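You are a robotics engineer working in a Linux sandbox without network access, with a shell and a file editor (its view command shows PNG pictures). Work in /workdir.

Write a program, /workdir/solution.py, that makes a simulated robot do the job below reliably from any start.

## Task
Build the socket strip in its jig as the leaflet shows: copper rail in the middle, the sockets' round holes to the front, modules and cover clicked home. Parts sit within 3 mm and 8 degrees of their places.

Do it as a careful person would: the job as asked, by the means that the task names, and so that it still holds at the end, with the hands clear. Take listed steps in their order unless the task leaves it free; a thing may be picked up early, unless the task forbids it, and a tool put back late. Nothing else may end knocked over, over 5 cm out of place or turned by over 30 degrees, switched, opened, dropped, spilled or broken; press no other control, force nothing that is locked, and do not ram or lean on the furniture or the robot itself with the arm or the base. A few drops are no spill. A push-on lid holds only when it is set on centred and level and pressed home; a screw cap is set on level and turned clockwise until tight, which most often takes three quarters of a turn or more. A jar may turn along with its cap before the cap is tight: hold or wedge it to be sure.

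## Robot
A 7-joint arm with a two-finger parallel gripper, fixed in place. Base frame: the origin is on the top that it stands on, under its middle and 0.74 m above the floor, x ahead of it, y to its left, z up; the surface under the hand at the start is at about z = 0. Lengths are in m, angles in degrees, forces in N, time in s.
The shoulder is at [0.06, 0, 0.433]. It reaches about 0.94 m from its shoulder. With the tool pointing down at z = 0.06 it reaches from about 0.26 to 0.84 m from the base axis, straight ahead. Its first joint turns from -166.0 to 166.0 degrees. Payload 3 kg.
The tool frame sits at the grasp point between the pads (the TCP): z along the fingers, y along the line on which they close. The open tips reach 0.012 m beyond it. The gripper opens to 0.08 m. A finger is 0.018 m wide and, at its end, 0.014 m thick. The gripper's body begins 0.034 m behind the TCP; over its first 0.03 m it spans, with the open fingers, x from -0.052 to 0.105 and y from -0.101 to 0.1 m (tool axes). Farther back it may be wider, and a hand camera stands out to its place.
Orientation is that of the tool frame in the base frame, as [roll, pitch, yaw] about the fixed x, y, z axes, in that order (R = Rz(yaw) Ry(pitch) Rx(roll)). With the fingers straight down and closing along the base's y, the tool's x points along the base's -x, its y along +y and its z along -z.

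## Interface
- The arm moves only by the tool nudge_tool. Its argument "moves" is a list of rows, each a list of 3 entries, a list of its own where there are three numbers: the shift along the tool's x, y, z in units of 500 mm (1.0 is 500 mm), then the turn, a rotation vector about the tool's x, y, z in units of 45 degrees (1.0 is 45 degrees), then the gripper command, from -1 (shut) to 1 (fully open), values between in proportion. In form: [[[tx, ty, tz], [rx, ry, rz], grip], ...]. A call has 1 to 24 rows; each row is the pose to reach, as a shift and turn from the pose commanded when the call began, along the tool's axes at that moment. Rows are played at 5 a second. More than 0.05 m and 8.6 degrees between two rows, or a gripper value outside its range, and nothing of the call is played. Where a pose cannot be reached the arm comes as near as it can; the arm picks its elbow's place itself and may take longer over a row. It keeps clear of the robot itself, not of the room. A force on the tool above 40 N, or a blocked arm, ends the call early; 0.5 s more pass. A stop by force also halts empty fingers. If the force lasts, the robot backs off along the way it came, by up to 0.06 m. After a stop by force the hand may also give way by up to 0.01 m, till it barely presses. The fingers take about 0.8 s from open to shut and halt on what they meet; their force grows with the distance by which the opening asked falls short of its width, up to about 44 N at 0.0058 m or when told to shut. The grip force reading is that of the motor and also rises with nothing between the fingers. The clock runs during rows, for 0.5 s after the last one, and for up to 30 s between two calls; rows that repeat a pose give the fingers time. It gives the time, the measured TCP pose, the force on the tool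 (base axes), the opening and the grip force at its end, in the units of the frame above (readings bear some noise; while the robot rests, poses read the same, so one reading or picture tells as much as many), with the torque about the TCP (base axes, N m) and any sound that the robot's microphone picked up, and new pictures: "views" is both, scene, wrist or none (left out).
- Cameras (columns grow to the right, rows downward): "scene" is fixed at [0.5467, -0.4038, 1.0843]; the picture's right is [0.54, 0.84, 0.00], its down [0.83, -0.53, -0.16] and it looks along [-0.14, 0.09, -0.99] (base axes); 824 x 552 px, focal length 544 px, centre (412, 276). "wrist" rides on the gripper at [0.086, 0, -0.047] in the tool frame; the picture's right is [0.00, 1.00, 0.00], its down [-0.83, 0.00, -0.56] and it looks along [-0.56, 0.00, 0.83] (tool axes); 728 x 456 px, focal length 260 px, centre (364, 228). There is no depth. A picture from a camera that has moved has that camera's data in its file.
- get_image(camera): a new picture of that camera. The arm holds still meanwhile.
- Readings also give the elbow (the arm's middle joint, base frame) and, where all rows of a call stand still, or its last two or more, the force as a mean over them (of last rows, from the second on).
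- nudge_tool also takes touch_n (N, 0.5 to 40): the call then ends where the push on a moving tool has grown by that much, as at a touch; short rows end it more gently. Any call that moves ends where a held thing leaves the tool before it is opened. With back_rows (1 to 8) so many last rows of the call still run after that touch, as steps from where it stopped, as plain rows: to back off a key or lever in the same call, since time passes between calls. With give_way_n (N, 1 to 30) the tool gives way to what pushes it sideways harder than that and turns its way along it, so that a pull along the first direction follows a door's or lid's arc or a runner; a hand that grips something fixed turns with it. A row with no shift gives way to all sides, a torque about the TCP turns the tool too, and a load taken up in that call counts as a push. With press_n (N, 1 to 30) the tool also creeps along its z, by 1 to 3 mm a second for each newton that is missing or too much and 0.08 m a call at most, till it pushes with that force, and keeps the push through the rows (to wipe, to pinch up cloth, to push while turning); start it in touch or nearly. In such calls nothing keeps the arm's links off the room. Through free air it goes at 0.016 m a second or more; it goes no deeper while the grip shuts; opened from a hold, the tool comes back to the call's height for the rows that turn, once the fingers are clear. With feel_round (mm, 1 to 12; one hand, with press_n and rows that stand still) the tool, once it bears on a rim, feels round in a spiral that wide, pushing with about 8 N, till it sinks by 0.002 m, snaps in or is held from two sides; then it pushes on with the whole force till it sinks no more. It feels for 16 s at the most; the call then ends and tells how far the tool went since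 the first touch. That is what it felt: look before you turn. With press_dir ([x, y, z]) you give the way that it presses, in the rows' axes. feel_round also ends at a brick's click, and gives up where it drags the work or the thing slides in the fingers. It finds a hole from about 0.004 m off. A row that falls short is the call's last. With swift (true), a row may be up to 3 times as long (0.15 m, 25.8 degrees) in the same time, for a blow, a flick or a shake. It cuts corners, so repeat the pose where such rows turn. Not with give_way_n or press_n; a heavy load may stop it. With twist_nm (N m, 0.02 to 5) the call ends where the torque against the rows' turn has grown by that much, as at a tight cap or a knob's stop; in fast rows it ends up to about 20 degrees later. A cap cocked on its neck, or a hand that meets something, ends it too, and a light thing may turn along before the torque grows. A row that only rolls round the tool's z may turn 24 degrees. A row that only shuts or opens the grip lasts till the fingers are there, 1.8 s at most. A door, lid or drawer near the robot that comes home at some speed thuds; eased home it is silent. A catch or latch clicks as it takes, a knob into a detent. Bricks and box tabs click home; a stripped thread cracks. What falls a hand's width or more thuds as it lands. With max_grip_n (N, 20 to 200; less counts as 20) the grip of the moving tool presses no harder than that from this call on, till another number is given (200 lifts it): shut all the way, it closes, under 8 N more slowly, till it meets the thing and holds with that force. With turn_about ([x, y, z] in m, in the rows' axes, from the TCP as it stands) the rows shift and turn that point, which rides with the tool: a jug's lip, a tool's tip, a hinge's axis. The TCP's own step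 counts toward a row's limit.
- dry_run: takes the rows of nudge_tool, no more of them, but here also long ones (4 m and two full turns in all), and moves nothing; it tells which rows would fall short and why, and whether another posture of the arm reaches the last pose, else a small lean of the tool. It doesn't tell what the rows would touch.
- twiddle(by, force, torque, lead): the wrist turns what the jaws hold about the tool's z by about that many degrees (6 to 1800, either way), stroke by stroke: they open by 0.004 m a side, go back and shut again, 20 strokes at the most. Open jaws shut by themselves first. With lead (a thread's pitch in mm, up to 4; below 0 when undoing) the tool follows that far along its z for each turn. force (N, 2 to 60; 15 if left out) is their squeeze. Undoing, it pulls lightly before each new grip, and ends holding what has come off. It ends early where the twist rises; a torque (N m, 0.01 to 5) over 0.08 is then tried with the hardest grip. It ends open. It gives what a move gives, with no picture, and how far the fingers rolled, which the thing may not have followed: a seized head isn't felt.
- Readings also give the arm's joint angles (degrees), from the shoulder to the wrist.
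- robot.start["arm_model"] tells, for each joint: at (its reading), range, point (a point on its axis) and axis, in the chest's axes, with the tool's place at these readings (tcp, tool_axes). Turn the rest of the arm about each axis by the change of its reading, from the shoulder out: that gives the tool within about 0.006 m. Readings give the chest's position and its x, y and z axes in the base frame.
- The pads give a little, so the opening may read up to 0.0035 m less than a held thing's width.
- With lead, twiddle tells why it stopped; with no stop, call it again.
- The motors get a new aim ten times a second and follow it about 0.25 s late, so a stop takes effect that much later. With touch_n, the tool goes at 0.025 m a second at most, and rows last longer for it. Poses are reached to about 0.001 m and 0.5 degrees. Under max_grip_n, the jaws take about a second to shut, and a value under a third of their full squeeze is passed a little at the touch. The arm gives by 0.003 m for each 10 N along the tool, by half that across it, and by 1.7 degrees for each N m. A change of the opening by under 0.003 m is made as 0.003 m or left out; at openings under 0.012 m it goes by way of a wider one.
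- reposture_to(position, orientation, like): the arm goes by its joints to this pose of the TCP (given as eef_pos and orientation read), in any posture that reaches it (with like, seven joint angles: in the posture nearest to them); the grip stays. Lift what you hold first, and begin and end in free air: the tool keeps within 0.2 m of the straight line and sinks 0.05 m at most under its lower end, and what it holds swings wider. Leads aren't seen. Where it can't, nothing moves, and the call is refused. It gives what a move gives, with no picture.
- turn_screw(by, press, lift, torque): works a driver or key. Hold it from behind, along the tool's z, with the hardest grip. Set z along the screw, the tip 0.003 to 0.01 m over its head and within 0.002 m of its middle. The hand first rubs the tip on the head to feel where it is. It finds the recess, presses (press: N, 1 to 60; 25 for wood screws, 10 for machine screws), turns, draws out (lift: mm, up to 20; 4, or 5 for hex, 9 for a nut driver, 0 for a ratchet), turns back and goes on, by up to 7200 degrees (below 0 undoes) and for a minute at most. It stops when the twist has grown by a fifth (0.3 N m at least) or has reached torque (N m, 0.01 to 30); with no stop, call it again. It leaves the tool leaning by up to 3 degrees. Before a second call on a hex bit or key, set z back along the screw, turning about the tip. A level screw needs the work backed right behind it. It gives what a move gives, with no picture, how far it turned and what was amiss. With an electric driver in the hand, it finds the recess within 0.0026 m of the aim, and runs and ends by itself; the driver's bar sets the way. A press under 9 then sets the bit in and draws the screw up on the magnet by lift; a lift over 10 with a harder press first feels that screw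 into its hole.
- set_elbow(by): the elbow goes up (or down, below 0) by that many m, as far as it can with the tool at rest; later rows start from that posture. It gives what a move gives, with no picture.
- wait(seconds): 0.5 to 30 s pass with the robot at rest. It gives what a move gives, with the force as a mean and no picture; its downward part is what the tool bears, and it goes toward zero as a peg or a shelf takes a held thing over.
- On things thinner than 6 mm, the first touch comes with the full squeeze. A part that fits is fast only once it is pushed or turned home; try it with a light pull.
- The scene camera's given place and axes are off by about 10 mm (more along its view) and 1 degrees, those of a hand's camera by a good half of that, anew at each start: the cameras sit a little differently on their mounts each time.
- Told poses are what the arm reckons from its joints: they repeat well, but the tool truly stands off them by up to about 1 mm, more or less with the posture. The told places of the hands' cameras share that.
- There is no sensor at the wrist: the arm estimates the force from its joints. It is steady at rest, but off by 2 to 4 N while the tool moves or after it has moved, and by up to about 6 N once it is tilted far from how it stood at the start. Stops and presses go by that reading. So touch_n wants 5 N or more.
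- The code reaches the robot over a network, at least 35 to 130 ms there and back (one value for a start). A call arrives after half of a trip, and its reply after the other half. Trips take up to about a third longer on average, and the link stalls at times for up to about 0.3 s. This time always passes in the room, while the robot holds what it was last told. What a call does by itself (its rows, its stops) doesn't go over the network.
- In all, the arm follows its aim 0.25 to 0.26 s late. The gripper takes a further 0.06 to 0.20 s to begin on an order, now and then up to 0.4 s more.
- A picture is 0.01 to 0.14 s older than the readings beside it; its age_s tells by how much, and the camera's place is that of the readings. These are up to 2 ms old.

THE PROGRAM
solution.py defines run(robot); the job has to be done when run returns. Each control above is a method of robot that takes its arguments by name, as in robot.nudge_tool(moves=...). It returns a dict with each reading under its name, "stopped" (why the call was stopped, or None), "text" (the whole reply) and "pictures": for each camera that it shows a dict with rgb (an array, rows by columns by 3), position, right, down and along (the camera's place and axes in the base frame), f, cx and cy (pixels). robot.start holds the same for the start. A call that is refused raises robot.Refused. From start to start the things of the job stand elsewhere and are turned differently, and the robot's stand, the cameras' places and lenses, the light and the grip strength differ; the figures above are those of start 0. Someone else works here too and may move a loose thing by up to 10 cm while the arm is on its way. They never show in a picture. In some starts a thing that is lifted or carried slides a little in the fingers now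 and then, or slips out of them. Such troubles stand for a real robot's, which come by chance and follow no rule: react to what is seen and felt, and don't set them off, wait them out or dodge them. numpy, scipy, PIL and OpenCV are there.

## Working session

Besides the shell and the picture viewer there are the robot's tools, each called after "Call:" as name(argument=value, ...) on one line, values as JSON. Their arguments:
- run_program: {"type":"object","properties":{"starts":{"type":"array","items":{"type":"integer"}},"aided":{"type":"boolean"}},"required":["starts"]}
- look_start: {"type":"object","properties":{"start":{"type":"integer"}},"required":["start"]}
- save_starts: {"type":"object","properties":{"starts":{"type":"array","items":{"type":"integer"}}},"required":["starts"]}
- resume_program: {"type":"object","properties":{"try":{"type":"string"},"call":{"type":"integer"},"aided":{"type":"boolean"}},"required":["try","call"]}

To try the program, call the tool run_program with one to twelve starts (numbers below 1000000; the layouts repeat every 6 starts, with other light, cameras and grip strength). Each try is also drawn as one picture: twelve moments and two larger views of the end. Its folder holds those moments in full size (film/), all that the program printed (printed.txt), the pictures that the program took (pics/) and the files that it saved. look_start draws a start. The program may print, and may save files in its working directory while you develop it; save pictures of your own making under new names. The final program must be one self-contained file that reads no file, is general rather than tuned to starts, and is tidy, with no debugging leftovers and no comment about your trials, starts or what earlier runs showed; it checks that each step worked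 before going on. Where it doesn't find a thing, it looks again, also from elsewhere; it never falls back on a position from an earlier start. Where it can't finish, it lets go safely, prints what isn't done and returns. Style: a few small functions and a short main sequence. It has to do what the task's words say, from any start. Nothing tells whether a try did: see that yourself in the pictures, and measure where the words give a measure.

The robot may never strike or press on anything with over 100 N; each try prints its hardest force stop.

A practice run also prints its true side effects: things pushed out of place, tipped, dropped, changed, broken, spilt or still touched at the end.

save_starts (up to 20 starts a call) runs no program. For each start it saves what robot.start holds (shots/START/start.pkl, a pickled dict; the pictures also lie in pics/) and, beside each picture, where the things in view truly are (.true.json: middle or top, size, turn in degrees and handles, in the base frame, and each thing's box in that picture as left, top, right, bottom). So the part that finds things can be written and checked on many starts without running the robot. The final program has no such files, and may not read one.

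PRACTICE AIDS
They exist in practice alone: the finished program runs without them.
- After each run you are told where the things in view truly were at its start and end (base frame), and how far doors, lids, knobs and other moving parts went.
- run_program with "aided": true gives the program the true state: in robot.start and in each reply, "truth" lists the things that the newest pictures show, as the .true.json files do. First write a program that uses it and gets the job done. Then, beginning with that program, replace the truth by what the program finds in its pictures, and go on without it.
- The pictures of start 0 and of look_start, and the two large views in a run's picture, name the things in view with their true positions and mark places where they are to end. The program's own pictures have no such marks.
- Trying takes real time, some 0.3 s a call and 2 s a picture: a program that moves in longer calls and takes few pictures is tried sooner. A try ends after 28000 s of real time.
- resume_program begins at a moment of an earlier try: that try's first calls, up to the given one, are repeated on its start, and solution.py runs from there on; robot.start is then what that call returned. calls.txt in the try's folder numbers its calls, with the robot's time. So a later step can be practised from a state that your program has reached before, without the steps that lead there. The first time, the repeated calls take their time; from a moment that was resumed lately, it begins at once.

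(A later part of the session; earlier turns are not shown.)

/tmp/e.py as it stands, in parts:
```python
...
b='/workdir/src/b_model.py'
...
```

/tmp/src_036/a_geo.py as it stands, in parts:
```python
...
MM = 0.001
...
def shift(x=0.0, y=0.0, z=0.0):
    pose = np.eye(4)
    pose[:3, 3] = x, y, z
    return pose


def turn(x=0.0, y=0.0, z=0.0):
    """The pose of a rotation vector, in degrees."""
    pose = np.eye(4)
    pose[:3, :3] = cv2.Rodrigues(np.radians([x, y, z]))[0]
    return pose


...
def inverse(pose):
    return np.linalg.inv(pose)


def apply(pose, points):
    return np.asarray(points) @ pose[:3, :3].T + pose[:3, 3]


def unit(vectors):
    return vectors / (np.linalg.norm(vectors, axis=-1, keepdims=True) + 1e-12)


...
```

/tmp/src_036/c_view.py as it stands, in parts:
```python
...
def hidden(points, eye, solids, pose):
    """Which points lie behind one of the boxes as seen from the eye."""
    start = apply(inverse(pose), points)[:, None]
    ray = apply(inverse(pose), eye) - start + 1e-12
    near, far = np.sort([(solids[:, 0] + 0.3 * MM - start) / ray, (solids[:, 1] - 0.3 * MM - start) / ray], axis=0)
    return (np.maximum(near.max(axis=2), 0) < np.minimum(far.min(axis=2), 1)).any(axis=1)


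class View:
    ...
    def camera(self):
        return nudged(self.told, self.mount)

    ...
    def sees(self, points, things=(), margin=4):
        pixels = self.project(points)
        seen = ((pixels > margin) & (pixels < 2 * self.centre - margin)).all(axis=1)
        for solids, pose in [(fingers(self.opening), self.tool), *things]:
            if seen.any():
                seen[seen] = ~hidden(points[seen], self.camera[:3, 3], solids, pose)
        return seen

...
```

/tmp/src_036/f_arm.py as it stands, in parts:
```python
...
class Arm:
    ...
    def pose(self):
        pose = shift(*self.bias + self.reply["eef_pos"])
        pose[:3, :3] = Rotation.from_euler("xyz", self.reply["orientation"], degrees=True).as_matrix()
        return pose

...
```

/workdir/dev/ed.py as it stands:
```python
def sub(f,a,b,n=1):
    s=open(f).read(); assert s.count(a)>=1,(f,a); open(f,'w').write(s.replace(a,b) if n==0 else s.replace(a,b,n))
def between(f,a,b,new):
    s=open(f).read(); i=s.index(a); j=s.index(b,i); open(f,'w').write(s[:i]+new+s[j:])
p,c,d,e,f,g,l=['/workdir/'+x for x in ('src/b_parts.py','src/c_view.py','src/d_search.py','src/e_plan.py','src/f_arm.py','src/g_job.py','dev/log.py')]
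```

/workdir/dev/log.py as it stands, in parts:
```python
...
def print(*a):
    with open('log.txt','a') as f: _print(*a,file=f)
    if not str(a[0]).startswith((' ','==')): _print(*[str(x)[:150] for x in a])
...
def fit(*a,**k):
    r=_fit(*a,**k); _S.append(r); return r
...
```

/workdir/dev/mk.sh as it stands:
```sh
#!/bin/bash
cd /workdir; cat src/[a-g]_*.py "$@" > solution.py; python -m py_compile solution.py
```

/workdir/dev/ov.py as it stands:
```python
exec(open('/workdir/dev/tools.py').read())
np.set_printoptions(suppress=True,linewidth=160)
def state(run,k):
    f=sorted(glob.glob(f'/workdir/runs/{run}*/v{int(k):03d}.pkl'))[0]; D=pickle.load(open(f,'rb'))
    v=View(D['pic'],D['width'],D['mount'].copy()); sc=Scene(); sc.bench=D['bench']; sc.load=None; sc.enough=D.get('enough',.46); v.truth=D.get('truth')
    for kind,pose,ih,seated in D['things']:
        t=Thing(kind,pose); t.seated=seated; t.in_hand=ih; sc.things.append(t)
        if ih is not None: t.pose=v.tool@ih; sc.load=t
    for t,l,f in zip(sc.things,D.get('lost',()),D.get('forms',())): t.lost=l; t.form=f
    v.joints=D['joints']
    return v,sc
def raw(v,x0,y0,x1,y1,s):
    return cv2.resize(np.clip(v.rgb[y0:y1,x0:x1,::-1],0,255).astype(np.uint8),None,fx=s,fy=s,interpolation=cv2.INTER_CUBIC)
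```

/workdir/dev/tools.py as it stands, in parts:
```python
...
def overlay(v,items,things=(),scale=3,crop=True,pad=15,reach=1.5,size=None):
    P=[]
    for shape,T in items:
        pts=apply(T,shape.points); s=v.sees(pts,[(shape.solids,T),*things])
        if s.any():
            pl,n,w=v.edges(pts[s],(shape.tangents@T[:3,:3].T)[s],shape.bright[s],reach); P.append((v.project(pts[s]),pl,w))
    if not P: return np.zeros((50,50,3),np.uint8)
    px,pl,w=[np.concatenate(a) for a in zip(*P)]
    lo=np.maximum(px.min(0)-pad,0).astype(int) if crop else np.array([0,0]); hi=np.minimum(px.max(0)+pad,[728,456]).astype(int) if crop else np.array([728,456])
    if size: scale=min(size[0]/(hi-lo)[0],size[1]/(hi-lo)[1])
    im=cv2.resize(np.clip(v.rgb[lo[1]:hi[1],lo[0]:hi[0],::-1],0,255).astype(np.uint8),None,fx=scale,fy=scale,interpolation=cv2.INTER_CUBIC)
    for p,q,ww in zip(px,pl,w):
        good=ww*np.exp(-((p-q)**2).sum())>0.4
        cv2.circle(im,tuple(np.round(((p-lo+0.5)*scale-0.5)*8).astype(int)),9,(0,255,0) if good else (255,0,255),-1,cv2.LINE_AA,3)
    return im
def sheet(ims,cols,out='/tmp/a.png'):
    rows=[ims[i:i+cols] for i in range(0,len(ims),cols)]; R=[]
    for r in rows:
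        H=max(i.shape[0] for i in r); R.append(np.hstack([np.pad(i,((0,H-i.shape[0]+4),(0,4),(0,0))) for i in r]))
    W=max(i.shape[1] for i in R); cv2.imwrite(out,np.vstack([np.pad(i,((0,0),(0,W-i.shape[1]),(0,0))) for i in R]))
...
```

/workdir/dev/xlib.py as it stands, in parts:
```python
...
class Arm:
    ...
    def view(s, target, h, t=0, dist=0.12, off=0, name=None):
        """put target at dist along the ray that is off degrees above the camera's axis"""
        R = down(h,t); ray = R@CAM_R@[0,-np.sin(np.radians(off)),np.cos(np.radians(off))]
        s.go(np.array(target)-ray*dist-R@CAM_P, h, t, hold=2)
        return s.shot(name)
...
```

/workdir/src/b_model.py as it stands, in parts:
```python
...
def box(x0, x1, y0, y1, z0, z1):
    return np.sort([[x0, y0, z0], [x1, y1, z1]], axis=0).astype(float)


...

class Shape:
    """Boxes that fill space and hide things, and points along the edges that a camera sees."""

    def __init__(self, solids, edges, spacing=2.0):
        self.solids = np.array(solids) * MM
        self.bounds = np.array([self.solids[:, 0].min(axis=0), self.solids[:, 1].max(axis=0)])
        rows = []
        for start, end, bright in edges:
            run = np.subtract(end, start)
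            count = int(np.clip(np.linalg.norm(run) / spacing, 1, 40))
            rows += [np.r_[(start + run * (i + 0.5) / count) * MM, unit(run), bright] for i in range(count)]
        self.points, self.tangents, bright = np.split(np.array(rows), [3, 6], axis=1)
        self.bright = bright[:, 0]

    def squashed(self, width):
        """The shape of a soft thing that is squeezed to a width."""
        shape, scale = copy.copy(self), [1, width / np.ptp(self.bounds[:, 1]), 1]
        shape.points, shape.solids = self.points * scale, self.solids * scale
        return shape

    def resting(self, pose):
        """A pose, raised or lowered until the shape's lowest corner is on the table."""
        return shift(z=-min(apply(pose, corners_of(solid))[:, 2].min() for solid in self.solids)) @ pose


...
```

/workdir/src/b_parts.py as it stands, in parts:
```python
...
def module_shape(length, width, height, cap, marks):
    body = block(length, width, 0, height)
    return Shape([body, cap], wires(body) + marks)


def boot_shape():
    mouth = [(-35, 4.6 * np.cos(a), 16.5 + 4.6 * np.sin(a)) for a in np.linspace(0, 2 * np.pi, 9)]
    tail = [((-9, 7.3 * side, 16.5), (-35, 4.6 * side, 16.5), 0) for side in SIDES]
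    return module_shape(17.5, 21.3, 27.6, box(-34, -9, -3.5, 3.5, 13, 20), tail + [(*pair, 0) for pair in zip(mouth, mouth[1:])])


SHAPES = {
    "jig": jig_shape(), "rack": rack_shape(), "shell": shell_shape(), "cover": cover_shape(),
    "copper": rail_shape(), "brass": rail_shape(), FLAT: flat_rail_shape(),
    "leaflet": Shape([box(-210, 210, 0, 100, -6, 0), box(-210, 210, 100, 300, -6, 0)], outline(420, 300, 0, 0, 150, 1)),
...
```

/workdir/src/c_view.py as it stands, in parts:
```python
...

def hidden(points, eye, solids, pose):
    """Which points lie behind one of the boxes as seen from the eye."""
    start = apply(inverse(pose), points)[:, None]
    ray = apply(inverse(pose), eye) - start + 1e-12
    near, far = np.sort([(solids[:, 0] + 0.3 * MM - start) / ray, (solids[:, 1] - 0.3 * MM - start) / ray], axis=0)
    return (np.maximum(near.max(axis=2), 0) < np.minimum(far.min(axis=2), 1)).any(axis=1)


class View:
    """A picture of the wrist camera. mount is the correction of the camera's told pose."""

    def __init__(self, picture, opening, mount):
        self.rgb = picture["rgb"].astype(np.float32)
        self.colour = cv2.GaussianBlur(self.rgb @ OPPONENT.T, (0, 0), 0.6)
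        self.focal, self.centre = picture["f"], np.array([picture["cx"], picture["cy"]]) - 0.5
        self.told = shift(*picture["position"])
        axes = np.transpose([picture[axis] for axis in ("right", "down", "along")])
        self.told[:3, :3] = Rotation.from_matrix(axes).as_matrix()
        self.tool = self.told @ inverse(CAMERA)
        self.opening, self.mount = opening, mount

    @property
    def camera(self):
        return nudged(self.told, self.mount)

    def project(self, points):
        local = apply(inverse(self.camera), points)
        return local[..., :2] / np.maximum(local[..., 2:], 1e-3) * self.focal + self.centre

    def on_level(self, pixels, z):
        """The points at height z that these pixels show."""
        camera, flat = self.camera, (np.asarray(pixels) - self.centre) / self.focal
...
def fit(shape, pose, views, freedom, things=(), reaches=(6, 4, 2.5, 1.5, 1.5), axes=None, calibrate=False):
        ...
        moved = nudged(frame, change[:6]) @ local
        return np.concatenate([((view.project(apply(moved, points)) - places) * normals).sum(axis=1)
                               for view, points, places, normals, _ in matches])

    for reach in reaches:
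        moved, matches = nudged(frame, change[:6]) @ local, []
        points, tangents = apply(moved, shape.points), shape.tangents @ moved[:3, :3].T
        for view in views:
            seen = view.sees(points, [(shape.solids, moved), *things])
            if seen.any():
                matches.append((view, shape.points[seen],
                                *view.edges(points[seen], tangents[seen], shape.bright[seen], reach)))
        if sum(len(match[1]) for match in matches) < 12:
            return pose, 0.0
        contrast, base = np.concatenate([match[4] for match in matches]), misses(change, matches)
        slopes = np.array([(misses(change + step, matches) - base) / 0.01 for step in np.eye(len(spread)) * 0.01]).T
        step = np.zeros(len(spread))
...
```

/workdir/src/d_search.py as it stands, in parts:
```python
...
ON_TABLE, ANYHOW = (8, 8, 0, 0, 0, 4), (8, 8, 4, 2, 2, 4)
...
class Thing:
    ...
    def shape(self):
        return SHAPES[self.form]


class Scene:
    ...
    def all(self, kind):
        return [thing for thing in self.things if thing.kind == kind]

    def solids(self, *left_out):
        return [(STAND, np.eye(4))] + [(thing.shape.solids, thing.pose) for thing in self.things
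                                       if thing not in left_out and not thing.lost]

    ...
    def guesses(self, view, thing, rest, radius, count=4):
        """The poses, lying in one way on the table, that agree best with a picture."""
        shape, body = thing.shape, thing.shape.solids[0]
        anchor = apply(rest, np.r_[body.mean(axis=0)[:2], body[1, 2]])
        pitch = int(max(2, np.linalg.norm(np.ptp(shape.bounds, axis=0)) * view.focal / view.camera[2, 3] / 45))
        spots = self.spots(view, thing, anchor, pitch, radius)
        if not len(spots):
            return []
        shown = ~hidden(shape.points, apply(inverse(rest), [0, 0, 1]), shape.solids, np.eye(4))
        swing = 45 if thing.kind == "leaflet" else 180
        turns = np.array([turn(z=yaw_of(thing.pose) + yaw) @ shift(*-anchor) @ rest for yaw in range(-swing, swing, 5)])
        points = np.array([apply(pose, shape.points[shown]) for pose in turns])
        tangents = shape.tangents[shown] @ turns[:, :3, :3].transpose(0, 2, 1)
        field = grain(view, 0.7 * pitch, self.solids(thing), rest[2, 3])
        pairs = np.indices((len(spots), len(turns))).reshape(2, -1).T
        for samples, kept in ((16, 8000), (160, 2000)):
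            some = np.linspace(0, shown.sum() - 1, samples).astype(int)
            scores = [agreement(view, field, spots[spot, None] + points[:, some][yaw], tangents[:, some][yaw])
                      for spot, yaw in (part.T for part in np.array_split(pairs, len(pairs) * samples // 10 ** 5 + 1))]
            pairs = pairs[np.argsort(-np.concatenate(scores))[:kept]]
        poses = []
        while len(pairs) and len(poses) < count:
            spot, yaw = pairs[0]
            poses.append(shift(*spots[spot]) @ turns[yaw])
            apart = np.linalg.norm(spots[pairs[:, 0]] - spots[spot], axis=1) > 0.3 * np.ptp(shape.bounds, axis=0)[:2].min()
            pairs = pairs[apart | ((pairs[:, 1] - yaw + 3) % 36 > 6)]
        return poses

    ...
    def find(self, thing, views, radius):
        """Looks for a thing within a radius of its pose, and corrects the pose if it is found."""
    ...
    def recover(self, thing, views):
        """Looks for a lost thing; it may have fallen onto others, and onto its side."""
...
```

```bash
cd /workdir; awk '/== boot/{c=1} c' runs/038_start13/log.txt | grep -v "look\|shine\|settle" | cut -c1-190; grep -n -B22 "^!   swing" runs/038_start17/log.txt | grep -v "look\|settle" | cut -c1-190
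```

```text
== boot real 1533s
  plan boot (125.8,-180.0,0.0) yaw 114.7 tilt 0.0 (0, 45, 0, 0) via (298.3,-694.0,0.0) yaw 0.7 tilt 0.0 2.5 4s
    swing [-67.  16.  -1. 155.  -2.  54.  -1.] off 3.0 z138 t974 F[0.4, -0.5, 2.3] w40.3 g0.2
    swing [-66.  33.  -2. 149.  -1.  43.  -1.] off 2.0 z58 t975 F[0.2, 0.1, 3.3] w40.3 g0.1
    move grip [ 0.1 -0.1 -0.   0.  -0.  -0. ] t976 F[0.3, 0.1, 3.3] w44.3 g0.1
  find boot [0.6] (126.1,-180.2,0.0) yaw 114.6 tilt 0.0 [-0.3 -0.2  0.  -0.  -0.  -0.1] 1s
    move take [ 0.3 -0.4 -0.1 -0.2  0.4  0.2] t981 F[1.8, -0.3, 1.9] w34.4 g0.0
    move grip [ 0.4 -0.3 -0.1  0.1  0.2  0.6] t983 F[1.8, 0.0, 2.1] w14.3 g38.1
    move take [ 0.3  0.3 -0.3  0.1  0.2  0.6] t984 F[1.2, 0.4, 1.2] w14.3 g38.2
  DROP [  6.8 -27.9  14. ] [-16.  15.  -1.]
    move _ [ 0.2  0.4 -0.1 -0.1  0.1  0.2] t986 F[2.0, -0.9, 2.1] w14.3 g38.5
    move grip [ 0.1  0.4 -0.1 -0.1 -0.   0.2] t987 F[2.0, -0.9, 2.2] w30.2 g0.0
    move grip [ 0.2  0.4  0.  -0.1 -0.   0.2] t989 F[2.2, -0.9, 2.1] w0.0 g28.3
boot: the fingers are empty
    move install [-0.1  0.1 -0.1 -0.  -0.   0.2] t990 F[1.6, -0.6, 1.6] w0.0 g28.0
    move hunt [-0.1 -0.2 -0.2 -0.1 -0.   0.2] t991 F[-0.5, -0.7, 2.0] w12.0 g0.1
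    swing [-80.  36.   3. 133.   6.  72.  -8.] off 0.0 z103 t992 F[1.3, -1.2, 1.2] w12.0 g0.1
    swing [-49.  26.  -4. 144.  -6.  52. -11.] off 1.0 z103 t994 F[0.0, 1.5, 2.7] w12.0 g0.1
    swing [-19.  17. -12. 156. -18.  31. -14.] off 0.0 z121 t995 F[0.8, 0.5, 2.4] w12.0 g0.1
  TRUTH cord boot [0.172, -0.247, 0.014] 84.0 tilt 90 [0.0, 0.028]
    swing [-54.  14.  -3. 162.  38.  27.  -6.] off 0.0 z120 t998 F[1.3, -0.1, 0.8] w12.0 g0.1
    swing [-90.  11.   5. 169.  94.  24.   2.] off 3.0 z122 t1000 F[-0.5, -0.7, 1.7] w12.0 g0.1
  TRUTH cord boot [0.172, -0.247, 0.014] 84.0 tilt 90 [0.0, 0.028]
    swing [-58.  14. -12. 163.  31.  25. -11.] off 0.0 z117 t1002 F[0.4, 0.3, 1.2] w12.0 g0.1
    swing [-30.  18. -25. 157. -32.  25. -24.] off 1.0 z121 t1005 F[0.0, 1.4, 2.2] w12.0 g0.0
  TRUTH cord boot [0.172, -0.247, 0.014] 84.0 tilt 90 [0.0, 0.028]
  recover boot [0.5] (162.3,-466.6,39.8) yaw 90.0 tilt 0.2 32s
  hunted boot (162.3,-466.6,39.8) yaw 90.0 tilt 0.2 False [0.22, 0.5, 0.41]
  plan boot (162.3,-466.6,39.8) yaw 90.0 tilt 0.2 (270, -125, 0, -14) via (297.5,-634.0,16.2) yaw -89.3 tilt 78.0 2.5 76s
    swing [-50.   6.  -6. 159. -37.  35. -23.] off 2.0 z166 t1036 F[0.5, -0.2, 1.9] w12.0 g0.1
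    swing [-90.  27.  11. 142.   7.  38.   2.] off 2.0 z94 t1038 F[0.0, -0.2, 2.4] w12.0 g0.0
    swing [-130.   49.   29.  125.   51.   41.   26.] off 2.0 z67 t1040 F[-1.8, -2.4, 0.3] w12.0 g0.0
    move grip [ 0.1 -0.   0.1 -0.  -0.  -0.1] t1042 F[-1.6, -2.6, 0.4] w40.1 g0.2
  NOFIND boot [0.12] (162.3,-466.6,39.8) yaw 90.0 tilt 0.2 [ 0.  0.  0.  0.  0. -0.] 2s
    move take [-0.1 -0.1 -0.8 -0.3  0.  -0.2] t1047 F[-3.6, -1.9, 1.4] w30.0 g0.1
    move grip [-0.2 -0.1 -0.8 -0.3  0.  -0.2] t1049 F[-3.5, -1.8, 1.1] w0.0 g29.5
boot: the fingers are empty
    move install [-0.1 -0.6  0.2 -0.2  0.2 -0.1] t1050 F[-2.8, -1.9, 1.3] w0.0 g29.7
    move hunt [-0.2 -0.1 -0.5 -0.2  0.2 -0.2] t1051 F[-2.9, -2.4, 0.9] w12.0 g0.1
    swing [-136.   42.   35.  130.   48.   43.   31.] off 3.0 z118 t1053 F[-2.8, -2.6, -0.5] w12.0 g0.0
    swing [-104.   38.   19.  129.   26.   42.    8.] off 2.0 z82 t1055 F[-1.2, -1.7, 0.3] w12.0 g0.1
    swing [-71.  34.   2. 128.   3.  42. -14.] off 1.0 z90 t1056 F[0.4, -0.6, 1.2] w12.0 g0.1
    swing [-39.  29. -14. 126. -19.  42. -36.] off 0.0 z141 t1059 F[0.5, -0.2, 2.3] w12.0 g0.1
    swing [-37.  33. -16. 126. -17.  40. -37.] off 0.0 z120 t1060 F[0.7, 1.0, 3.1] w12.0 g0.0
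    swing [-68.  33.   2. 130.  -5.  32.  -3.] off 2.0 z86 t1062 F[1.2, -0.1, 1.6] w12.0 g0.1
    swing [-99.  33.  20. 135.   6.  24.  32.] off 2.0 z90 t1064 F[0.5, 0.3, 0.8] w12.0 g0.0
    swing [-130.   34.   38.  140.   18.   16.   66.] off 4.0 z121 t1066 F[-1.3, -0.5, 1.2] w12.0 g0.1
    swing [-84.  34.   8. 142.  16.  -1. -46.] off 1.0 z75 t1070 F[-0.7, -0.8, 1.6] w12.0 g0.0
    swing [ -40.   35.  -20.  145.   10.  -19. -154.] off 8.0 z121 t1073 F[-0.5, -0.6, 2.8] w12.0 g0.0
  NORECOVER boot [0.39] (161.5,-466.5,0.0) yaw 89.9 tilt 0.0 25s
    swing [-49.  37. -19. 119. -18.  38. -50.] off 1.0 z121 t1101 F[0.4, 1.7, 1.5] w12.0 g0.0
  NORECOVER boot [0.41] (161.5,-466.5,0.0) yaw 89.9 tilt 0.0 28s
    swing [-44.  18.  -8. 128. -22.  52. -36.] off 1.0 z221 t1131 F[-0.3, 0.1, 1.5] w12.0 g0.0
  recover boot [0.52] (185.0,-235.7,10.9) yaw 83.6 tilt 89.7 28s
  hunted boot (185.0,-235.7,10.9) yaw 83.6 tilt 89.7 False [0.31, 0.52, 0.52]
  plan boot (185.0,-235.7,10.9) yaw 83.6 tilt 89.7 (90, 115, 0, 15) via (298.3,-694.0,10.7) yaw 90.7 tilt 90.0 2.5 155s
    swing [-14.  32. -29. 160.  -8.  11. -26.] off 0.0 z67 t1162 F[1.3, 0.0, 2.2] w12.0 g0.1
    move grip [-0.   0.   0.1  0.   0.  -0. ] t1164 F[1.1, 0.0, 2.1] w40.1 g0.0
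  NOFIND boot [0.43] (185.0,-235.7,10.9) yaw 83.6 tilt 89.7 [-0. -0.  0. -0.  0. -0.] 2s
    move take [-0.2 -0.2 -3.4 -0.1  0.  -0. ] t1173 F[0.5, -0.3, 1.3] w30.0 g0.1 stopped=stopped in row 5: the force on the tool changed by as much as was asked; the commanded pose now lies 
boot: the hand met something
    move install [ 0.9  0.3  0.3 -0.1 -0.1  0. ] t1174 F[1.0, 1.5, 1.4] w30.0 g0.1
  plan boot (185.0,-235.7,10.9) yaw 83.6 tilt 89.7 (90, 105, 0, 16) via (298.3,-694.0,10.7) yaw 90.7 tilt 90.0 2.5 11s
    swing [-28.  30. -30. 163. -44.  -1.  -5.] off 2.0 z71 t1186 F[1.3, 0.8, 3.1] w30.0 g0.1
    move grip [-0.  -0.1  0.  -0.  -0.   0. ] t1187 F[1.1, 0.8, 3.1] w40.1 g0.1
  NOFIND boot [0.41] (185.0,-235.7,10.9) yaw 83.6 tilt 89.7 [-0. -0.  0. -0.  0. -0.] 3s
    move hunt [-0.3  0.6 -0.4  0.1  0.1  0.1] t1192 F[-0.1, 0.7, 0.7] w12.0 g0.0
    swing [-19.  19. -10. 150. -15.  34. -15.] off 0.0 z122 t1193 F[0.2, 0.8, 1.2] w12.0 g0.1
  TRUTH cord boot [0.171, -0.247, 0.014] 83.0 tilt 90 [0.0, 0.028]
    swing [-56.  15.   3. 158.  42.  28.  -6.] off 1.0 z119 t1196 F[0.3, 0.1, 2.3] w12.0 g0.0
    swing [-93.  12.  16. 167. 100.  21.   3.] off 5.0 z122 t1198 F[-1.6, -2.2, 1.2] w12.0 g0.1
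  TRUTH cord boot [0.171, -0.247, 0.014] 83.0 tilt 90 [0.0, 0.028]
    swing [-59.  15.  -4. 160.  37.  25. -11.] off 1.0 z116 t1201 F[-1.6, 0.3, 2.0] w12.0 g0.1
    swing [-30.  19. -21. 153. -27.  28. -25.] off 0.0 z121 t1203 F[-0.6, 0.1, 2.6] w12.0 g0.1
  TRUTH cord boot [0.171, -0.247, 0.014] 83.0 tilt 90 [0.0, 0.028]
  recover boot [0.48] (185.7,-234.9,11.1) yaw 83.2 tilt 89.8 27s
  hunted boot (185.7,-234.9,11.1) yaw 83.2 tilt 89.8 False [0.45, 0.48, 0.45]
  plan boot (185.7,-234.9,11.1) yaw 83.2 tilt 89.8 (0, 0, 10, 0) via (298.3,-694.0,10.7) yaw 90.7 tilt 90.0 2.5 52s
    swing [-30.  34. -34. 163. -50. -12.  86.] off 8.0 z64 t1236 F[0.0, 0.2, 3.0] w12.0 g0.0
    move grip [-0.1  0.   0.  -0.   0.   0. ] t1238 F[-0.2, 0.1, 3.0] w50.0 g0.0
  find boot [0.48] (185.1,-237.8,11.1) yaw 82.8 tilt 89.8 [-3.   0.1  0.2  0.   0.4  0. ] 1s
  plan boot (185.1,-237.8,11.1) yaw 82.8 tilt 89.8 (180, 0, -10, 5) via (298.3,-694.0,10.7) yaw 90.7 tilt 90.0 2.5 9s
    swing [-35.  25. -16. 170.   6.  -8.  40.] off 25.0 z83 t1251 F[0.4, -0.3, 1.9] w50.0 g0.2
    swing [-53.  25. -18. 159. -87.   2. -66.] off 1.0 z83 t1255 F[0.1, 1.5, 1.5] w50.0 g0.0
    swing [-72.  29.  -1. 155. -99.   9. -57.] off 1.0 z63 t1256 F[-1.0, 1.3, 3.3] w50.0 g0.2
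    move grip [-0.1  0.1 -0.1 -0.  -0.   0.1] t1257 F[-0.9, 1.4, 3.3] w50.0 g0.0
  NOFIND boot [0.46] (185.1,-237.8,11.1) yaw 82.8 tilt 89.8 [-0.  0.  0.  0.  0. -0.] 3s
    move hunt [ 0.1 -0.3  0.1 -0.1 -0.   0.1] t1262 F[-1.1, 0.0, 1.8] w12.0 g0.1
    swing [-46.  22.  -5. 154. -52.  22. -40.] off 1.0 z96 t1264 F[-1.3, -0.1, 1.2] w12.0 g0.1
    swing [-19.  19. -10. 150. -15.  34. -15.] off 0.0 z122 t1266 F[-0.4, 0.0, 3.4] w12.0 g0.1
  TRUTH cord boot [0.171, -0.247, 0.014] 83.0 tilt 90 [0.0, 0.028]
    swing [-50.  15.  -3. 158.  43.  29.  -5.] off 2.0 z119 t1268 F[1.1, 1.2, 1.8] w12.0 g0.1
    swing [-81.  11.   5. 167. 100.  24.   4.] off 3.0 z121 t1271 F[-0.2, -0.2, 3.1] w12.0 g0.1
  TRUTH cord boot [0.171, -0.247, 0.014] 83.0 tilt 90 [0.0, 0.028]
    swing [-54.  15. -10. 160.  36.  26. -10.] off 1.0 z117 t1273 F[-2.2, 0.4, 2.5] w12.0 g0.1
    swing [-30.  19. -21. 153. -27.  28. -25.] off 1.0 z121 t1276 F[-0.4, 2.2, 1.8] w12.0 g0.0
  TRUTH cord boot [0.171, -0.247, 0.014] 83.0 tilt 90 [0.0, 0.028]
  recover boot [0.49] (185.7,-235.6,11.7) yaw 83.0 tilt 89.8 23s
  hunted boot (185.7,-235.6,11.7) yaw 83.0 tilt 89.8 False [0.35, 0.49, 0.44]
  plan boot (185.7,-235.6,11.7) yaw 83.0 tilt 89.8 (180, -10, 10, 0) via (298.3,-694.0,11.7) yaw 91.3 tilt 81.5 2.5 49s
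    swing [-66.  27.   1. 161. -11.   5. -97.] off 2.0 z65 t1308 F[1.2, -0.7, 1.5] w12.0 g0.2
    swing [-103.   34.   23.  169.    4.  -18. -169.] off 2.0 z64 t1311 F[-0.4, 0.2, 2.4] w12.0 g0.0
    move grip [0.  0.  0.1 0.  0.  0.1] t1312 F[-0.5, 0.2, 2.5] w50.0 g0.0
  NOFIND boot [0.45] (185.7,-235.6,11.7) yaw 83.0 tilt 89.8 [0. 0. 0. 0. 0. 0.] 2s
    move take [-0.1 -0.1 -0.1 -0.1 -0.1  0.1] t1318 F[-1.9, -0.8, 1.6] w40.1 g0.1
    move grip [-0.   0.  -0.1 -0.1 -0.1  0.1] t1319 F[-1.7, -1.2, 1.5] w18.2 g37.8
    move take [-0.3  0.1  0.4 -0.1 -0.1  0.1] t1320 F[-1.3, -0.1, 1.4] w18.2 g37.5
    swing [-101.   22.   10.  171.  -46.  -10. -129.] off 3.0 z109 t1324 F[-1.2, -0.9, 2.4] w18.2 g37.9
    swing [ -73.   54.    1.   78.    1.   49. -163.] off 1.0 z147 t1327 F[-2.1, -0.2, 1.0] w18.2 g37.5
    swing [ -73.   64.    1.   73.    1.   44. -163.] off 1.0 z68 t1328 F[-2.3, 0.0, 2.0] w18.1 g38.1
    move set_down [-1.   1.   1.1  0.1 -0.1  0. ] t1329 F[-1.6, -0.3, 1.8] w18.1 g38.1
    move set_down [-0.8  0.4  1.1  0.1 -0.1  0. ] t1330 F[-1.2, 1.2, 2.6] w18.1 g37.9
    move grip [-0.8  0.4  1.1  0.1 -0.1  0. ] t1332 F[-1.2, 1.1, 2.8] w40.1 g0.1
    move let_go [-1.1  0.4  1.   0.1 -0.1  0. ] t1333 F[-0.6, -0.6, 1.1] w40.1 g0.0
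  plan boot (298.3,-694.0,10.7) yaw 90.7 tilt 90.0 (90, 65, 0, 15) via (298.3,-694.0,2.2) yaw -89.3 tilt 12.0 2.5 3s
    swing [-94.  64.  20.  80.  13.  36. -96.] off 0.0 z68 t1339 F[-1.1, 0.0, 0.0] w40.1 g0.1
    move grip [-0.1 -0.   0.  -0.   0.1 -0.1] t1340 F[-1.2, -0.2, 0.4] w40.1 g0.0
  find boot [0.56] (430.7,-647.9,0.0) yaw -179.6 tilt 0.0 [  44.4   10.7 -133.    69.4  -69.1   69.1] 2s
  plan boot (430.7,-647.9,0.0) yaw -179.6 tilt 0.0 (0, 0, 0, 0)  2.5 0s
    swing [-60.  67.  -0.  67.  -0.  47. -61.] off 1.0 z71 t1344 F[0.1, 1.2, 2.0] w40.1 g0.0
    move grip [-0.1 -0.4 -0.3  0.1 -0.1 -0. ] t1345 F[0.0, 0.7, 3.0] w44.1 g0.0
  NOFIND boot [0.2] (430.7,-647.9,0.0) yaw -179.6 tilt 0.0 [ 0.  0.  0.  0.  0. -0.] 2s
    move hunt [-0.1 -0.2 -0.1  0.1 -0.   0.1] t1348 F[-0.5, 0.0, 1.2] w12.2 g0.0
    swing [-85.  55.  21.  90.  13.  30.  95.] off 1.0 z121 t1353 F[-1.6, -0.6, 1.5] w12.2 g0.1
    swing [ -41.   64.  -15.   74.   -9.   25. -129.] off 3.0 z122 t1359 F[-2.9, -0.1, 2.2] w12.2 g0.0
    swing [ -31.   47.  -24.  114.   -4.    4. -131.] off 3.0 z121 t1361 F[-1.3, -0.4, 1.8] w12.2 g0.1
  NORECOVER boot [0.44] (430.7,-647.9,0.0) yaw -179.6 tilt 0.0 27s
    swing [-58.  45.  -2. 104.   6.  21. -16.] off 1.0 z130 t1392 F[-0.6, 0.2, 1.2] w12.2 g0.0
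    swing [-84.  43.  19.  94.  18.  38.  96.] off 3.0 z221 t1395 F[-1.9, -1.2, 0.9] w12.2 g0.0
  recover boot [0.49] (287.3,-693.8,27.2) yaw 90.3 tilt 0.8 26s
  hunted boot (287.3,-693.8,27.2) yaw 90.3 tilt 0.8 False [0.33, 0.49, 0.35]
  plan boot (287.3,-693.8,27.2) yaw 90.3 tilt 0.8 None  1.2 204s
Stopped, as the boot can't be reached. Not put in: boot, cover.
    move stand_down [-1.2 -0.1  0.3  0.   0.2  0.2] t1427 F[-1.5, -2.2, 0.2] w12.2 g0.0
261-    move take [-0.1  0.2  0.3 -0.1  0.1 -0.4] t321 F[-2.3, -1.0, 0.1] w56.3 g0.0
262-    move grip [-0.1  0.3  0.1 -0.2  0.  -0.3] t322 F[-1.6, -0.5, 0.3] w43.8 g33.0
263-    move take [ 0.4 -0.3 -0.1 -0.1  0.1 -0.4] t324 F[-0.3, -0.9, 0.2] w43.8 g33.0
264-    swing [-98.  30.   8. 146.   6.  29.   9.] off 0.0 z67 t325 F[-1.6, -2.6, 0.2] w43.8 g33.0
265-    swing [-72.  34.   5. 131.   5.  40.  10.] off 0.0 z76 t327 F[-1.1, -0.9, 1.5] w43.8 g33.1
266-    move set_down [ 0.2 -0.6  0.3  0.  -0.1 -0. ] t328 F[0.3, -0.4, 0.8] w43.8 g32.7
267-    move set_down [ 0.9 -0.7 -0.8  0.1  0.  -0.1] t329 F[-1.2, -1.5, 0.3] w43.8 g32.9 stopped=stopped in row 3: the force on the tool changed by as much as was asked; the commanded pose 
268-    move grip [ 0.   0.   0.1 -0.   0.  -0. ] t331 F[-1.0, -1.1, -0.3] w55.7 g0.1
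269-    move let_go [ 0.5  0.1 -0.  -0.  -0.   0.1] t332 F[-1.3, -2.0, -1.2] w55.7 g0.1
270-  plan socket (237.2,-371.6,0.0) yaw 7.9 tilt 0.0 (180, 0, 0, 0)  2.5 0s
271-    swing [-64.  30.  -0. 148.  -0.   1. -72.] off 4.0 z76 t335 F[-0.5, -0.6, -0.9] w55.7 g0.0
272-    move grip [-0.   0.1  0.2  0.  -0.  -0. ] t336 F[-0.2, -0.6, -0.6] w67.9 g0.1
274-  find socket [0.67] (236.9,-371.1,0.0) yaw 7.9 tilt 0.0 [-0.3  0.6 -0.   0.   0.   0. ] 2s
279-    move take [ 0.3  0.2  0.   0.   0.1 -0. ] t345 F[0.5, -0.7, 1.2] w57.7 g0.0
280-    move grip [ 0.3  0.2 -0.2  0.   0.1 -0. ] t346 F[0.8, -1.0, 1.9] w45.2 g32.6
281-    move take [ 0.2  0.4  0.2  0.   0.1 -0. ] t348 F[-1.1, -1.0, 0.7] w45.2 g33.0
282:!   swing [-36.  25.  -0. 147.  -0.   8. -35.] off 4.0 z102 t349 F[-1.2, -0.6, 0.2] w0.0 g25.8 stopped=the held thing left the tool; the commanded pose is now the measured one
```

```bash
cd /workdir; grep -n "look v\|boot \[" runs/038_start13/log.txt | awk '/boot \[/{print prev; print} {prev=$0}' | cut -c1-110 | tail -30 | paste - - | awk '{print $3, $8,$9,$10,$11,$12,$13}'
```

```text
v93 799: TRUTH cord boot [0.171, -0.247,
v94 803: TRUTH cord boot [0.171, -0.247,
v95 807: TRUTH cord boot [0.171, -0.247,
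cord 83.0 tilt 90 [0.0, 0.028] 808:
v96 814: find boot [0.48] (185.1,-237.8,11.1) yaw
v97 821: NOFIND boot [0.46] (185.1,-237.8,11.1) yaw
v98 ] 826: TRUTH cord boot [0.171,
v99 830: TRUTH cord boot [0.171, -0.247,
v100 834: TRUTH cord boot [0.171, -0.247,
cord 83.0 tilt 90 [0.0, 0.028] 835:
v101 842: NOFIND boot [0.45] (185.7,-235.6,11.7) yaw
v102 858: find boot [0.56] (430.7,-647.9,0.0) yaw
v103 863: NOFIND boot [0.2] (430.7,-647.9,0.0) yaw
v106 871: NORECOVER boot [0.44] (430.7,-647.9,0.0) yaw
v107 875: recover boot [0.49] (287.3,-693.8,27.2) yaw
```

```bash
cd /workdir; python - <<'E'
exec(open('/workdir/dev/ov.py').read())
v,sc=state('038_start13',102); b=sc.all('boot')[0]
ims=[overlay(v,[(b.shape,b.pose),(b.shape,shift(.4307,-.6479,0)@turn(z=-179.6))],crop=False,scale=1)]
v2,_=state('038_start13',101); b=_.all('boot')[0]
ims+=[overlay(v2,[(b.shape,b.pose)],size=(400,400),pad=30)]
v3,_=state('038_start13',94); ims+=[overlay(v3,[(b.shape,b.pose)],size=(400,400),pad=20)]
v3,_=state('038_start13',95); ims+=[overlay(v3,[(b.shape,b.pose)],size=(400,400),pad=20)]
ims+=[overlay(v3,[(b.shape,shift(.1623,-.4666,.0398)@turn(z=90)@turn(x=180))],size=(400,400),pad=20)]
sheet([ims[0],ims[1],*ims[2:]],3)
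E
```

```text
(no output)
```

View /tmp/a.png

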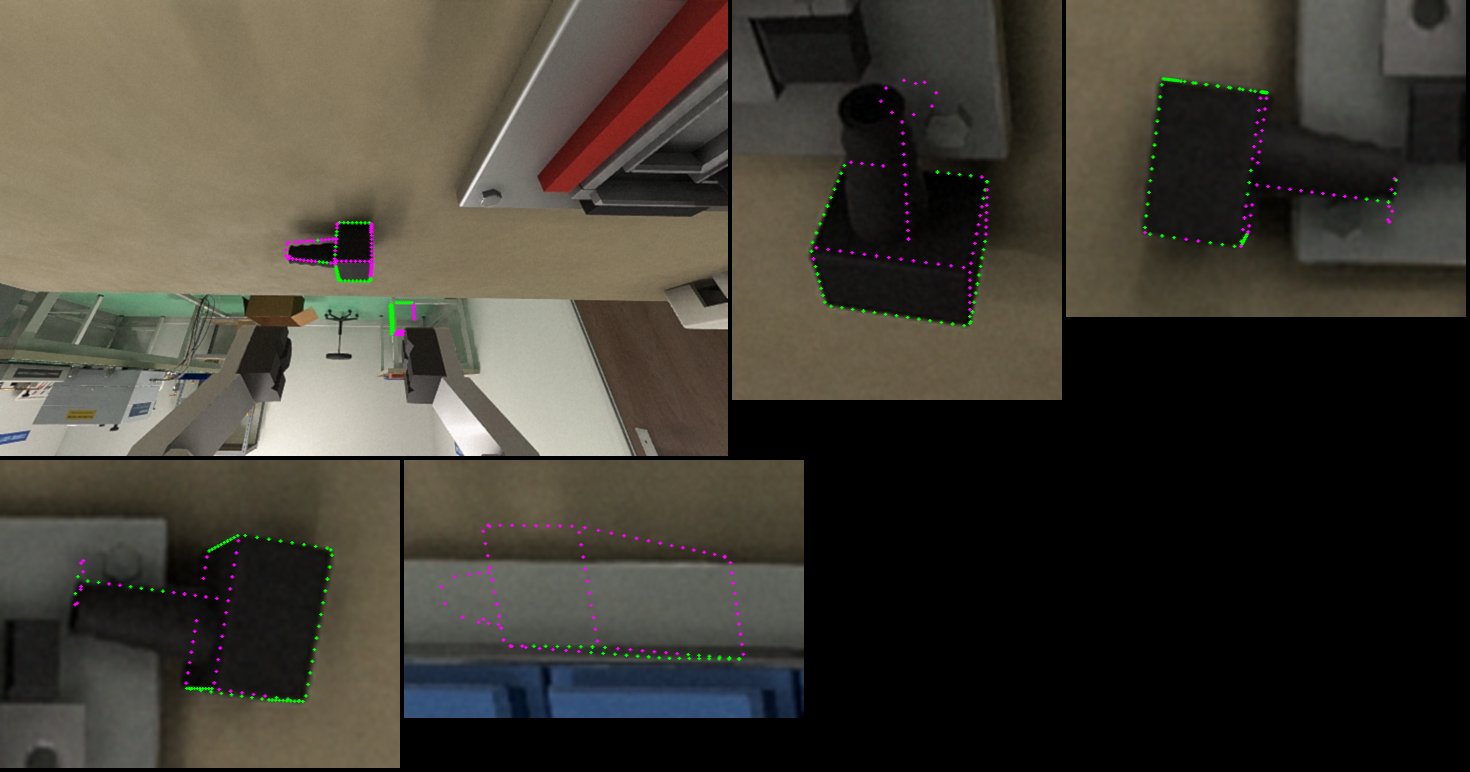

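```bash
cd /workdir; cat > /tmp/t_boot.py <<'E'
exec(open('/workdir/dev/ov.py').read())
import re
res=[]
for f in sorted(glob.glob('/workdir/runs/036*/log.txt')):
    run=f.split('/')[-2]; L=open(f).read().split('== boot')
    if len(L)<2: continue
    ks=re.findall(r'look v(\d+)',L[1].split('== cover')[0]); out=[]
    for k in ks:
        v,sc=state(run,k); b=sc.all('boot')[0]
        sh=b.shape.squashed(v.opening) if sc.load is b else b.shape
        P,s=fit(sh,b.pose,[v],(2,2,0,0,0,1),sc.solids(b) if sc.load is not b else ()); out.append(f'{s:.2f} {(P-b.pose)[:2,3]*1000}'.replace('  ',' '))
    v,sc=state(run,12); b=sc.all('boot')[0]
    print(run,round(sc.enough,2),out)
E
sed -i 's/{(P-b.pose)\[:2,3\]\*1000}/{((P-b.pose)[:2,3]*1000).round(1)}/' /tmp/t_boot.py; python /tmp/t_boot.py > /tmp/b0.txt 2>&1
python - <<'E'
exec(open('/workdir/dev/ed.py').read())
m='/workdir/src/b_model.py'
between(m,'class Shape:','    def squashed','''def hidden(points, eye, solids, pose):
    """Which points lie behind one of the boxes as seen from the eye."""
    start = apply(inverse(pose), points)[:, None]
    ray = apply(inverse(pose), eye) - start + 1e-12
    near, far = np.sort([(solids[:, 0] + 0.3 * MM - start) / ray, (solids[:, 1] - 0.3 * MM - start) / ray], axis=0)
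    return (np.maximum(near.max(axis=2), 0) < np.minimum(far.min(axis=2), 1)).any(axis=1)


class Shape:
    """Boxes that fill space and hide things, and points along the edges that a camera sees.
    A line on a round surface comes with that surface's normal: it is an edge only when seen from the side."""

    def __init__(self, solids, edges):
        self.solids = np.array(solids) * MM
        self.bounds = np.array([self.solids[:, 0].min(axis=0), self.solids[:, 1].max(axis=0)])
        rows = []
        for start, end, bright, *normal in edges:
            run = np.subtract(end, start)
            count = int(np.clip(np.linalg.norm(run) / 2, 1, 40))
            rows += [np.r_[(start + run * (i + 0.5) / count) * MM, unit(run), normal or [0, 0, 0], bright]
                     for i in range(count)]
        self.points, self.tangents, self.normals, bright = np.split(np.array(rows), [3, 6, 9], axis=1)
        self.bright = bright[:, 0]

    def shows(self, eye, pose):
        """Which edge points show from the eye."""
        eye = apply(inverse(pose), eye)
        sideways = np.abs((unit(eye - self.points) * self.normals).sum(axis=1)) < 0.26
        return sideways & ~hidden(self.points, eye, self.solids, np.eye(4))

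''')
between(c,'def hidden(','class View','')
sub(c,"seen = view.sees(points, [(shape.solids, moved), *things])","seen = view.sees(points, things) & shape.shows(view.camera[:3, 3], moved)")
sub(d,"shown = ~hidden(shape.points, apply(inverse(rest), [0, 0, 1]), shape.solids, np.eye(4))","shown = shape.shows([0, 0, 1], rest)")
between(p,'def boot_shape','SHAPES = {','''def boot_shape():
    normals = [np.array([0, np.cos(angle), np.sin(angle)]) for angle in np.linspace(0, 2 * np.pi, 13)]
    mouth = [(-35, 0, 16.5) + 4.6 * normal for normal in normals]
    tail = [((-9, 0, 16.5) + 7.3 * normal, end, 0, *normal) for normal, end in zip(normals[1:], mouth[1:])]
    rim = [(a, b, 0) for a, b in zip(mouth, mouth[1:])]
    return module_shape(17.5, 21.3, 27.6, box(-34, -9, -3.5, 3.5, 13, 20), tail + rim)


''')
sub('/workdir/dev/tools.py',"s=v.sees(pts,[(shape.solids,T),*things])","s=v.sees(pts,things)&shape.shows(v.camera[:3,3],T)")
E
grep -n "spacing\|Shape(" src/*.py | grep -v "^src/b_parts" ; dev/mk.sh; python /tmp/t_boot.py > /tmp/b1.txt 2>&1; paste -d'\n' /tmp/b0.txt /tmp/b1.txt | cut -c1-200
```

```text
src/d_search.py:181:        band = apply(jig.pose, Shape(jig.shape.solids, outline(440, 130, -8)).points)
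036_start30 0.43 ['0.55 [-0.6 -0.4]', '0.24 [ 0.2 -1.3]', '0.68 [-0. -0.]', '0.39 [0.8 0.4]', '0.40 [-0. -0.5]']
036_start30 0.43 ['0.55 [-0.6 -0.4]', '0.24 [ 0.1 -1.3]', '0.68 [ 0. -0.]', '0.32 [0. 0.4]', '0.41 [ 0. -0.5]']
036_start33 0.42 ['0.71 [ 0.2 -0.5]', '0.41 [-1.3 -0. ]', '0.43 [ 1.2 -0.6]']
036_start33 0.42 ['0.71 [ 0.2 -0.5]', '0.44 [-1.2 -0. ]', '0.43 [ 1.3 -0.6]']
036_start34 0.47 ['0.74 [ 0. -0.5]', '0.44 [ 0.7 -0.1]', '0.46 [ 0. -0.5]']
036_start34 0.47 ['0.74 [-0. -0.5]', '0.40 [ 0.7 -0.1]', '0.46 [ 0.1 -0.5]']
036_start35 0.5 ['0.73 [-0.3 0.8]', '0.43 [-0.5 0.1]', '0.51 [0.4 0.2]']
036_start35 0.5 ['0.73 [-0.3 0.8]', '0.42 [-0.3 0.1]', '0.51 [0.4 0.1]']
036_start36 0.4 ['0.51 [2.8 1.2]', '0.60 [-0.2 -0.1]', '0.20 [ 2. -1.4]', '0.73 [ 0.1 -0.1]', '0.44 [ 0.2 -0.5]', '0.43 [-0.2 0. ]']
036_start36 0.4 ['0.46 [2.8 1.2]', '0.60 [-0.1 -0.1]', '0.19 [ 1.6 -1.3]', '0.73 [ 0.1 -0.1]', '0.43 [ 0.3 -0.5]', '0.43 [-0.1 0. ]']
036_start38 0.46 ['0.70 [-0.2 -0.6]', '0.35 [-0.3 0. ]', '0.41 [-0.  0.6]']
036_start38 0.46 ['0.70 [-0.2 -0.6]', '0.34 [-0.4 0. ]', '0.42 [0.1 0.6]']
036_start39 0.46 ['0.68 [-0.2 0.1]', '0.43 [-1.8 -0.3]', '0.48 [ 0.3 -0.7]']
036_start39 0.46 ['0.68 [-0.2 0.1]', '0.42 [-1.8 -0.4]', '0.49 [ 0.3 -0.7]']
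036_start40 0.45 ['0.71 [-0.2 0. ]', '0.38 [ 0.7 -0. ]', '0.48 [ 0.3 -0.2]']
036_start40 0.45 ['0.71 [-0.2 0.1]', '0.36 [ 0.1 -0. ]', '0.48 [ 0.4 -0.2]']
036_start41 0.49 ['0.72 [-0.5 -0.1]', '0.47 [-0.6 0.5]', '0.52 [ 0.7 -0.2]']
036_start41 0.49 ['0.71 [-0.5 -0.1]', '0.49 [-0.3 0.6]', '0.52 [ 0.7 -0.2]']
036_start42 0.4 ['0.57 [-0.5 -0.3]', '0.01 [-0. -0.2]', '0.02 [0.1 0.1]', '0.02 [ 0. -0.5]', '0.64 [-0.4 0.2]', '0.36 [0.9 0.5]', '0.42 [-0.2 -0.4]']
036_start42 0.4 ['0.56 [-0.6 -0.3]', '0.01 [-0. -0.2]', '0.02 [0.1 0.1]', '0.02 [-0. -0.5]', '0.64 [-0.4 0.2]', '0.38 [-0.3 0.6]', '0.42 [-0.1 -0.4]']
036_start43 0.43 ['0.61 [-2.3 0. ]', '0.65 [-1.1 0.6]', '0.37 [0.7 0.3]', '0.43 [ 0.5 -0.4]']
036_start43 0.43 ['0.62 [-2.4 0.1]', '0.64 [-1.2 0.6]', '0.32 [0.7 0.1]', '0.44 [ 0.5 -0.4]']
```

```bash
cd /workdir; python - <<'E'
exec(open('/workdir/dev/ov.py').read())
ims=[]
for ks in ((83,84,85),(93,94,95),(104,105,106)):
    S=[state('038_start13',k) for k in ks]; sc=S[0][1]; t=sc.all('boot')[0]; views=[v for v,_ in S][::-1]
    r=sc.recover(t,views); print(ks,r,(t.pose[:3,3]*1000).round(1),t.pose[2,:3].round(2),round(fit(t.shape,t.pose,views,ANYHOW,sc.solids(t))[1],2),sc.enough)
    ims+=[overlay(v,[(t.shape,t.pose)],size=(300,250)) for v in views]
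v,sc=state('038_start13',102); t=sc.all('boot')[0]; print(sc.find(t,[v],0.15),(t.pose[:3,3]*1000).round(1))
sheet(ims,3)
E
```

```text
(83, 84, 85) False [ 149.5 -229.     0. ] [0. 0. 1.] 0.08 0.46343643074802243
(93, 94, 95) True [ 158.3 -232.3   12.2] [-0.1   0.99  0.  ] 0.56 0.46343643074802243
(104, 105, 106) False [ 430.7 -647.9    0. ] [0. 0. 1.] 0.04 0.46343643074802243
True [ 299.3 -693.5   10.7]
```

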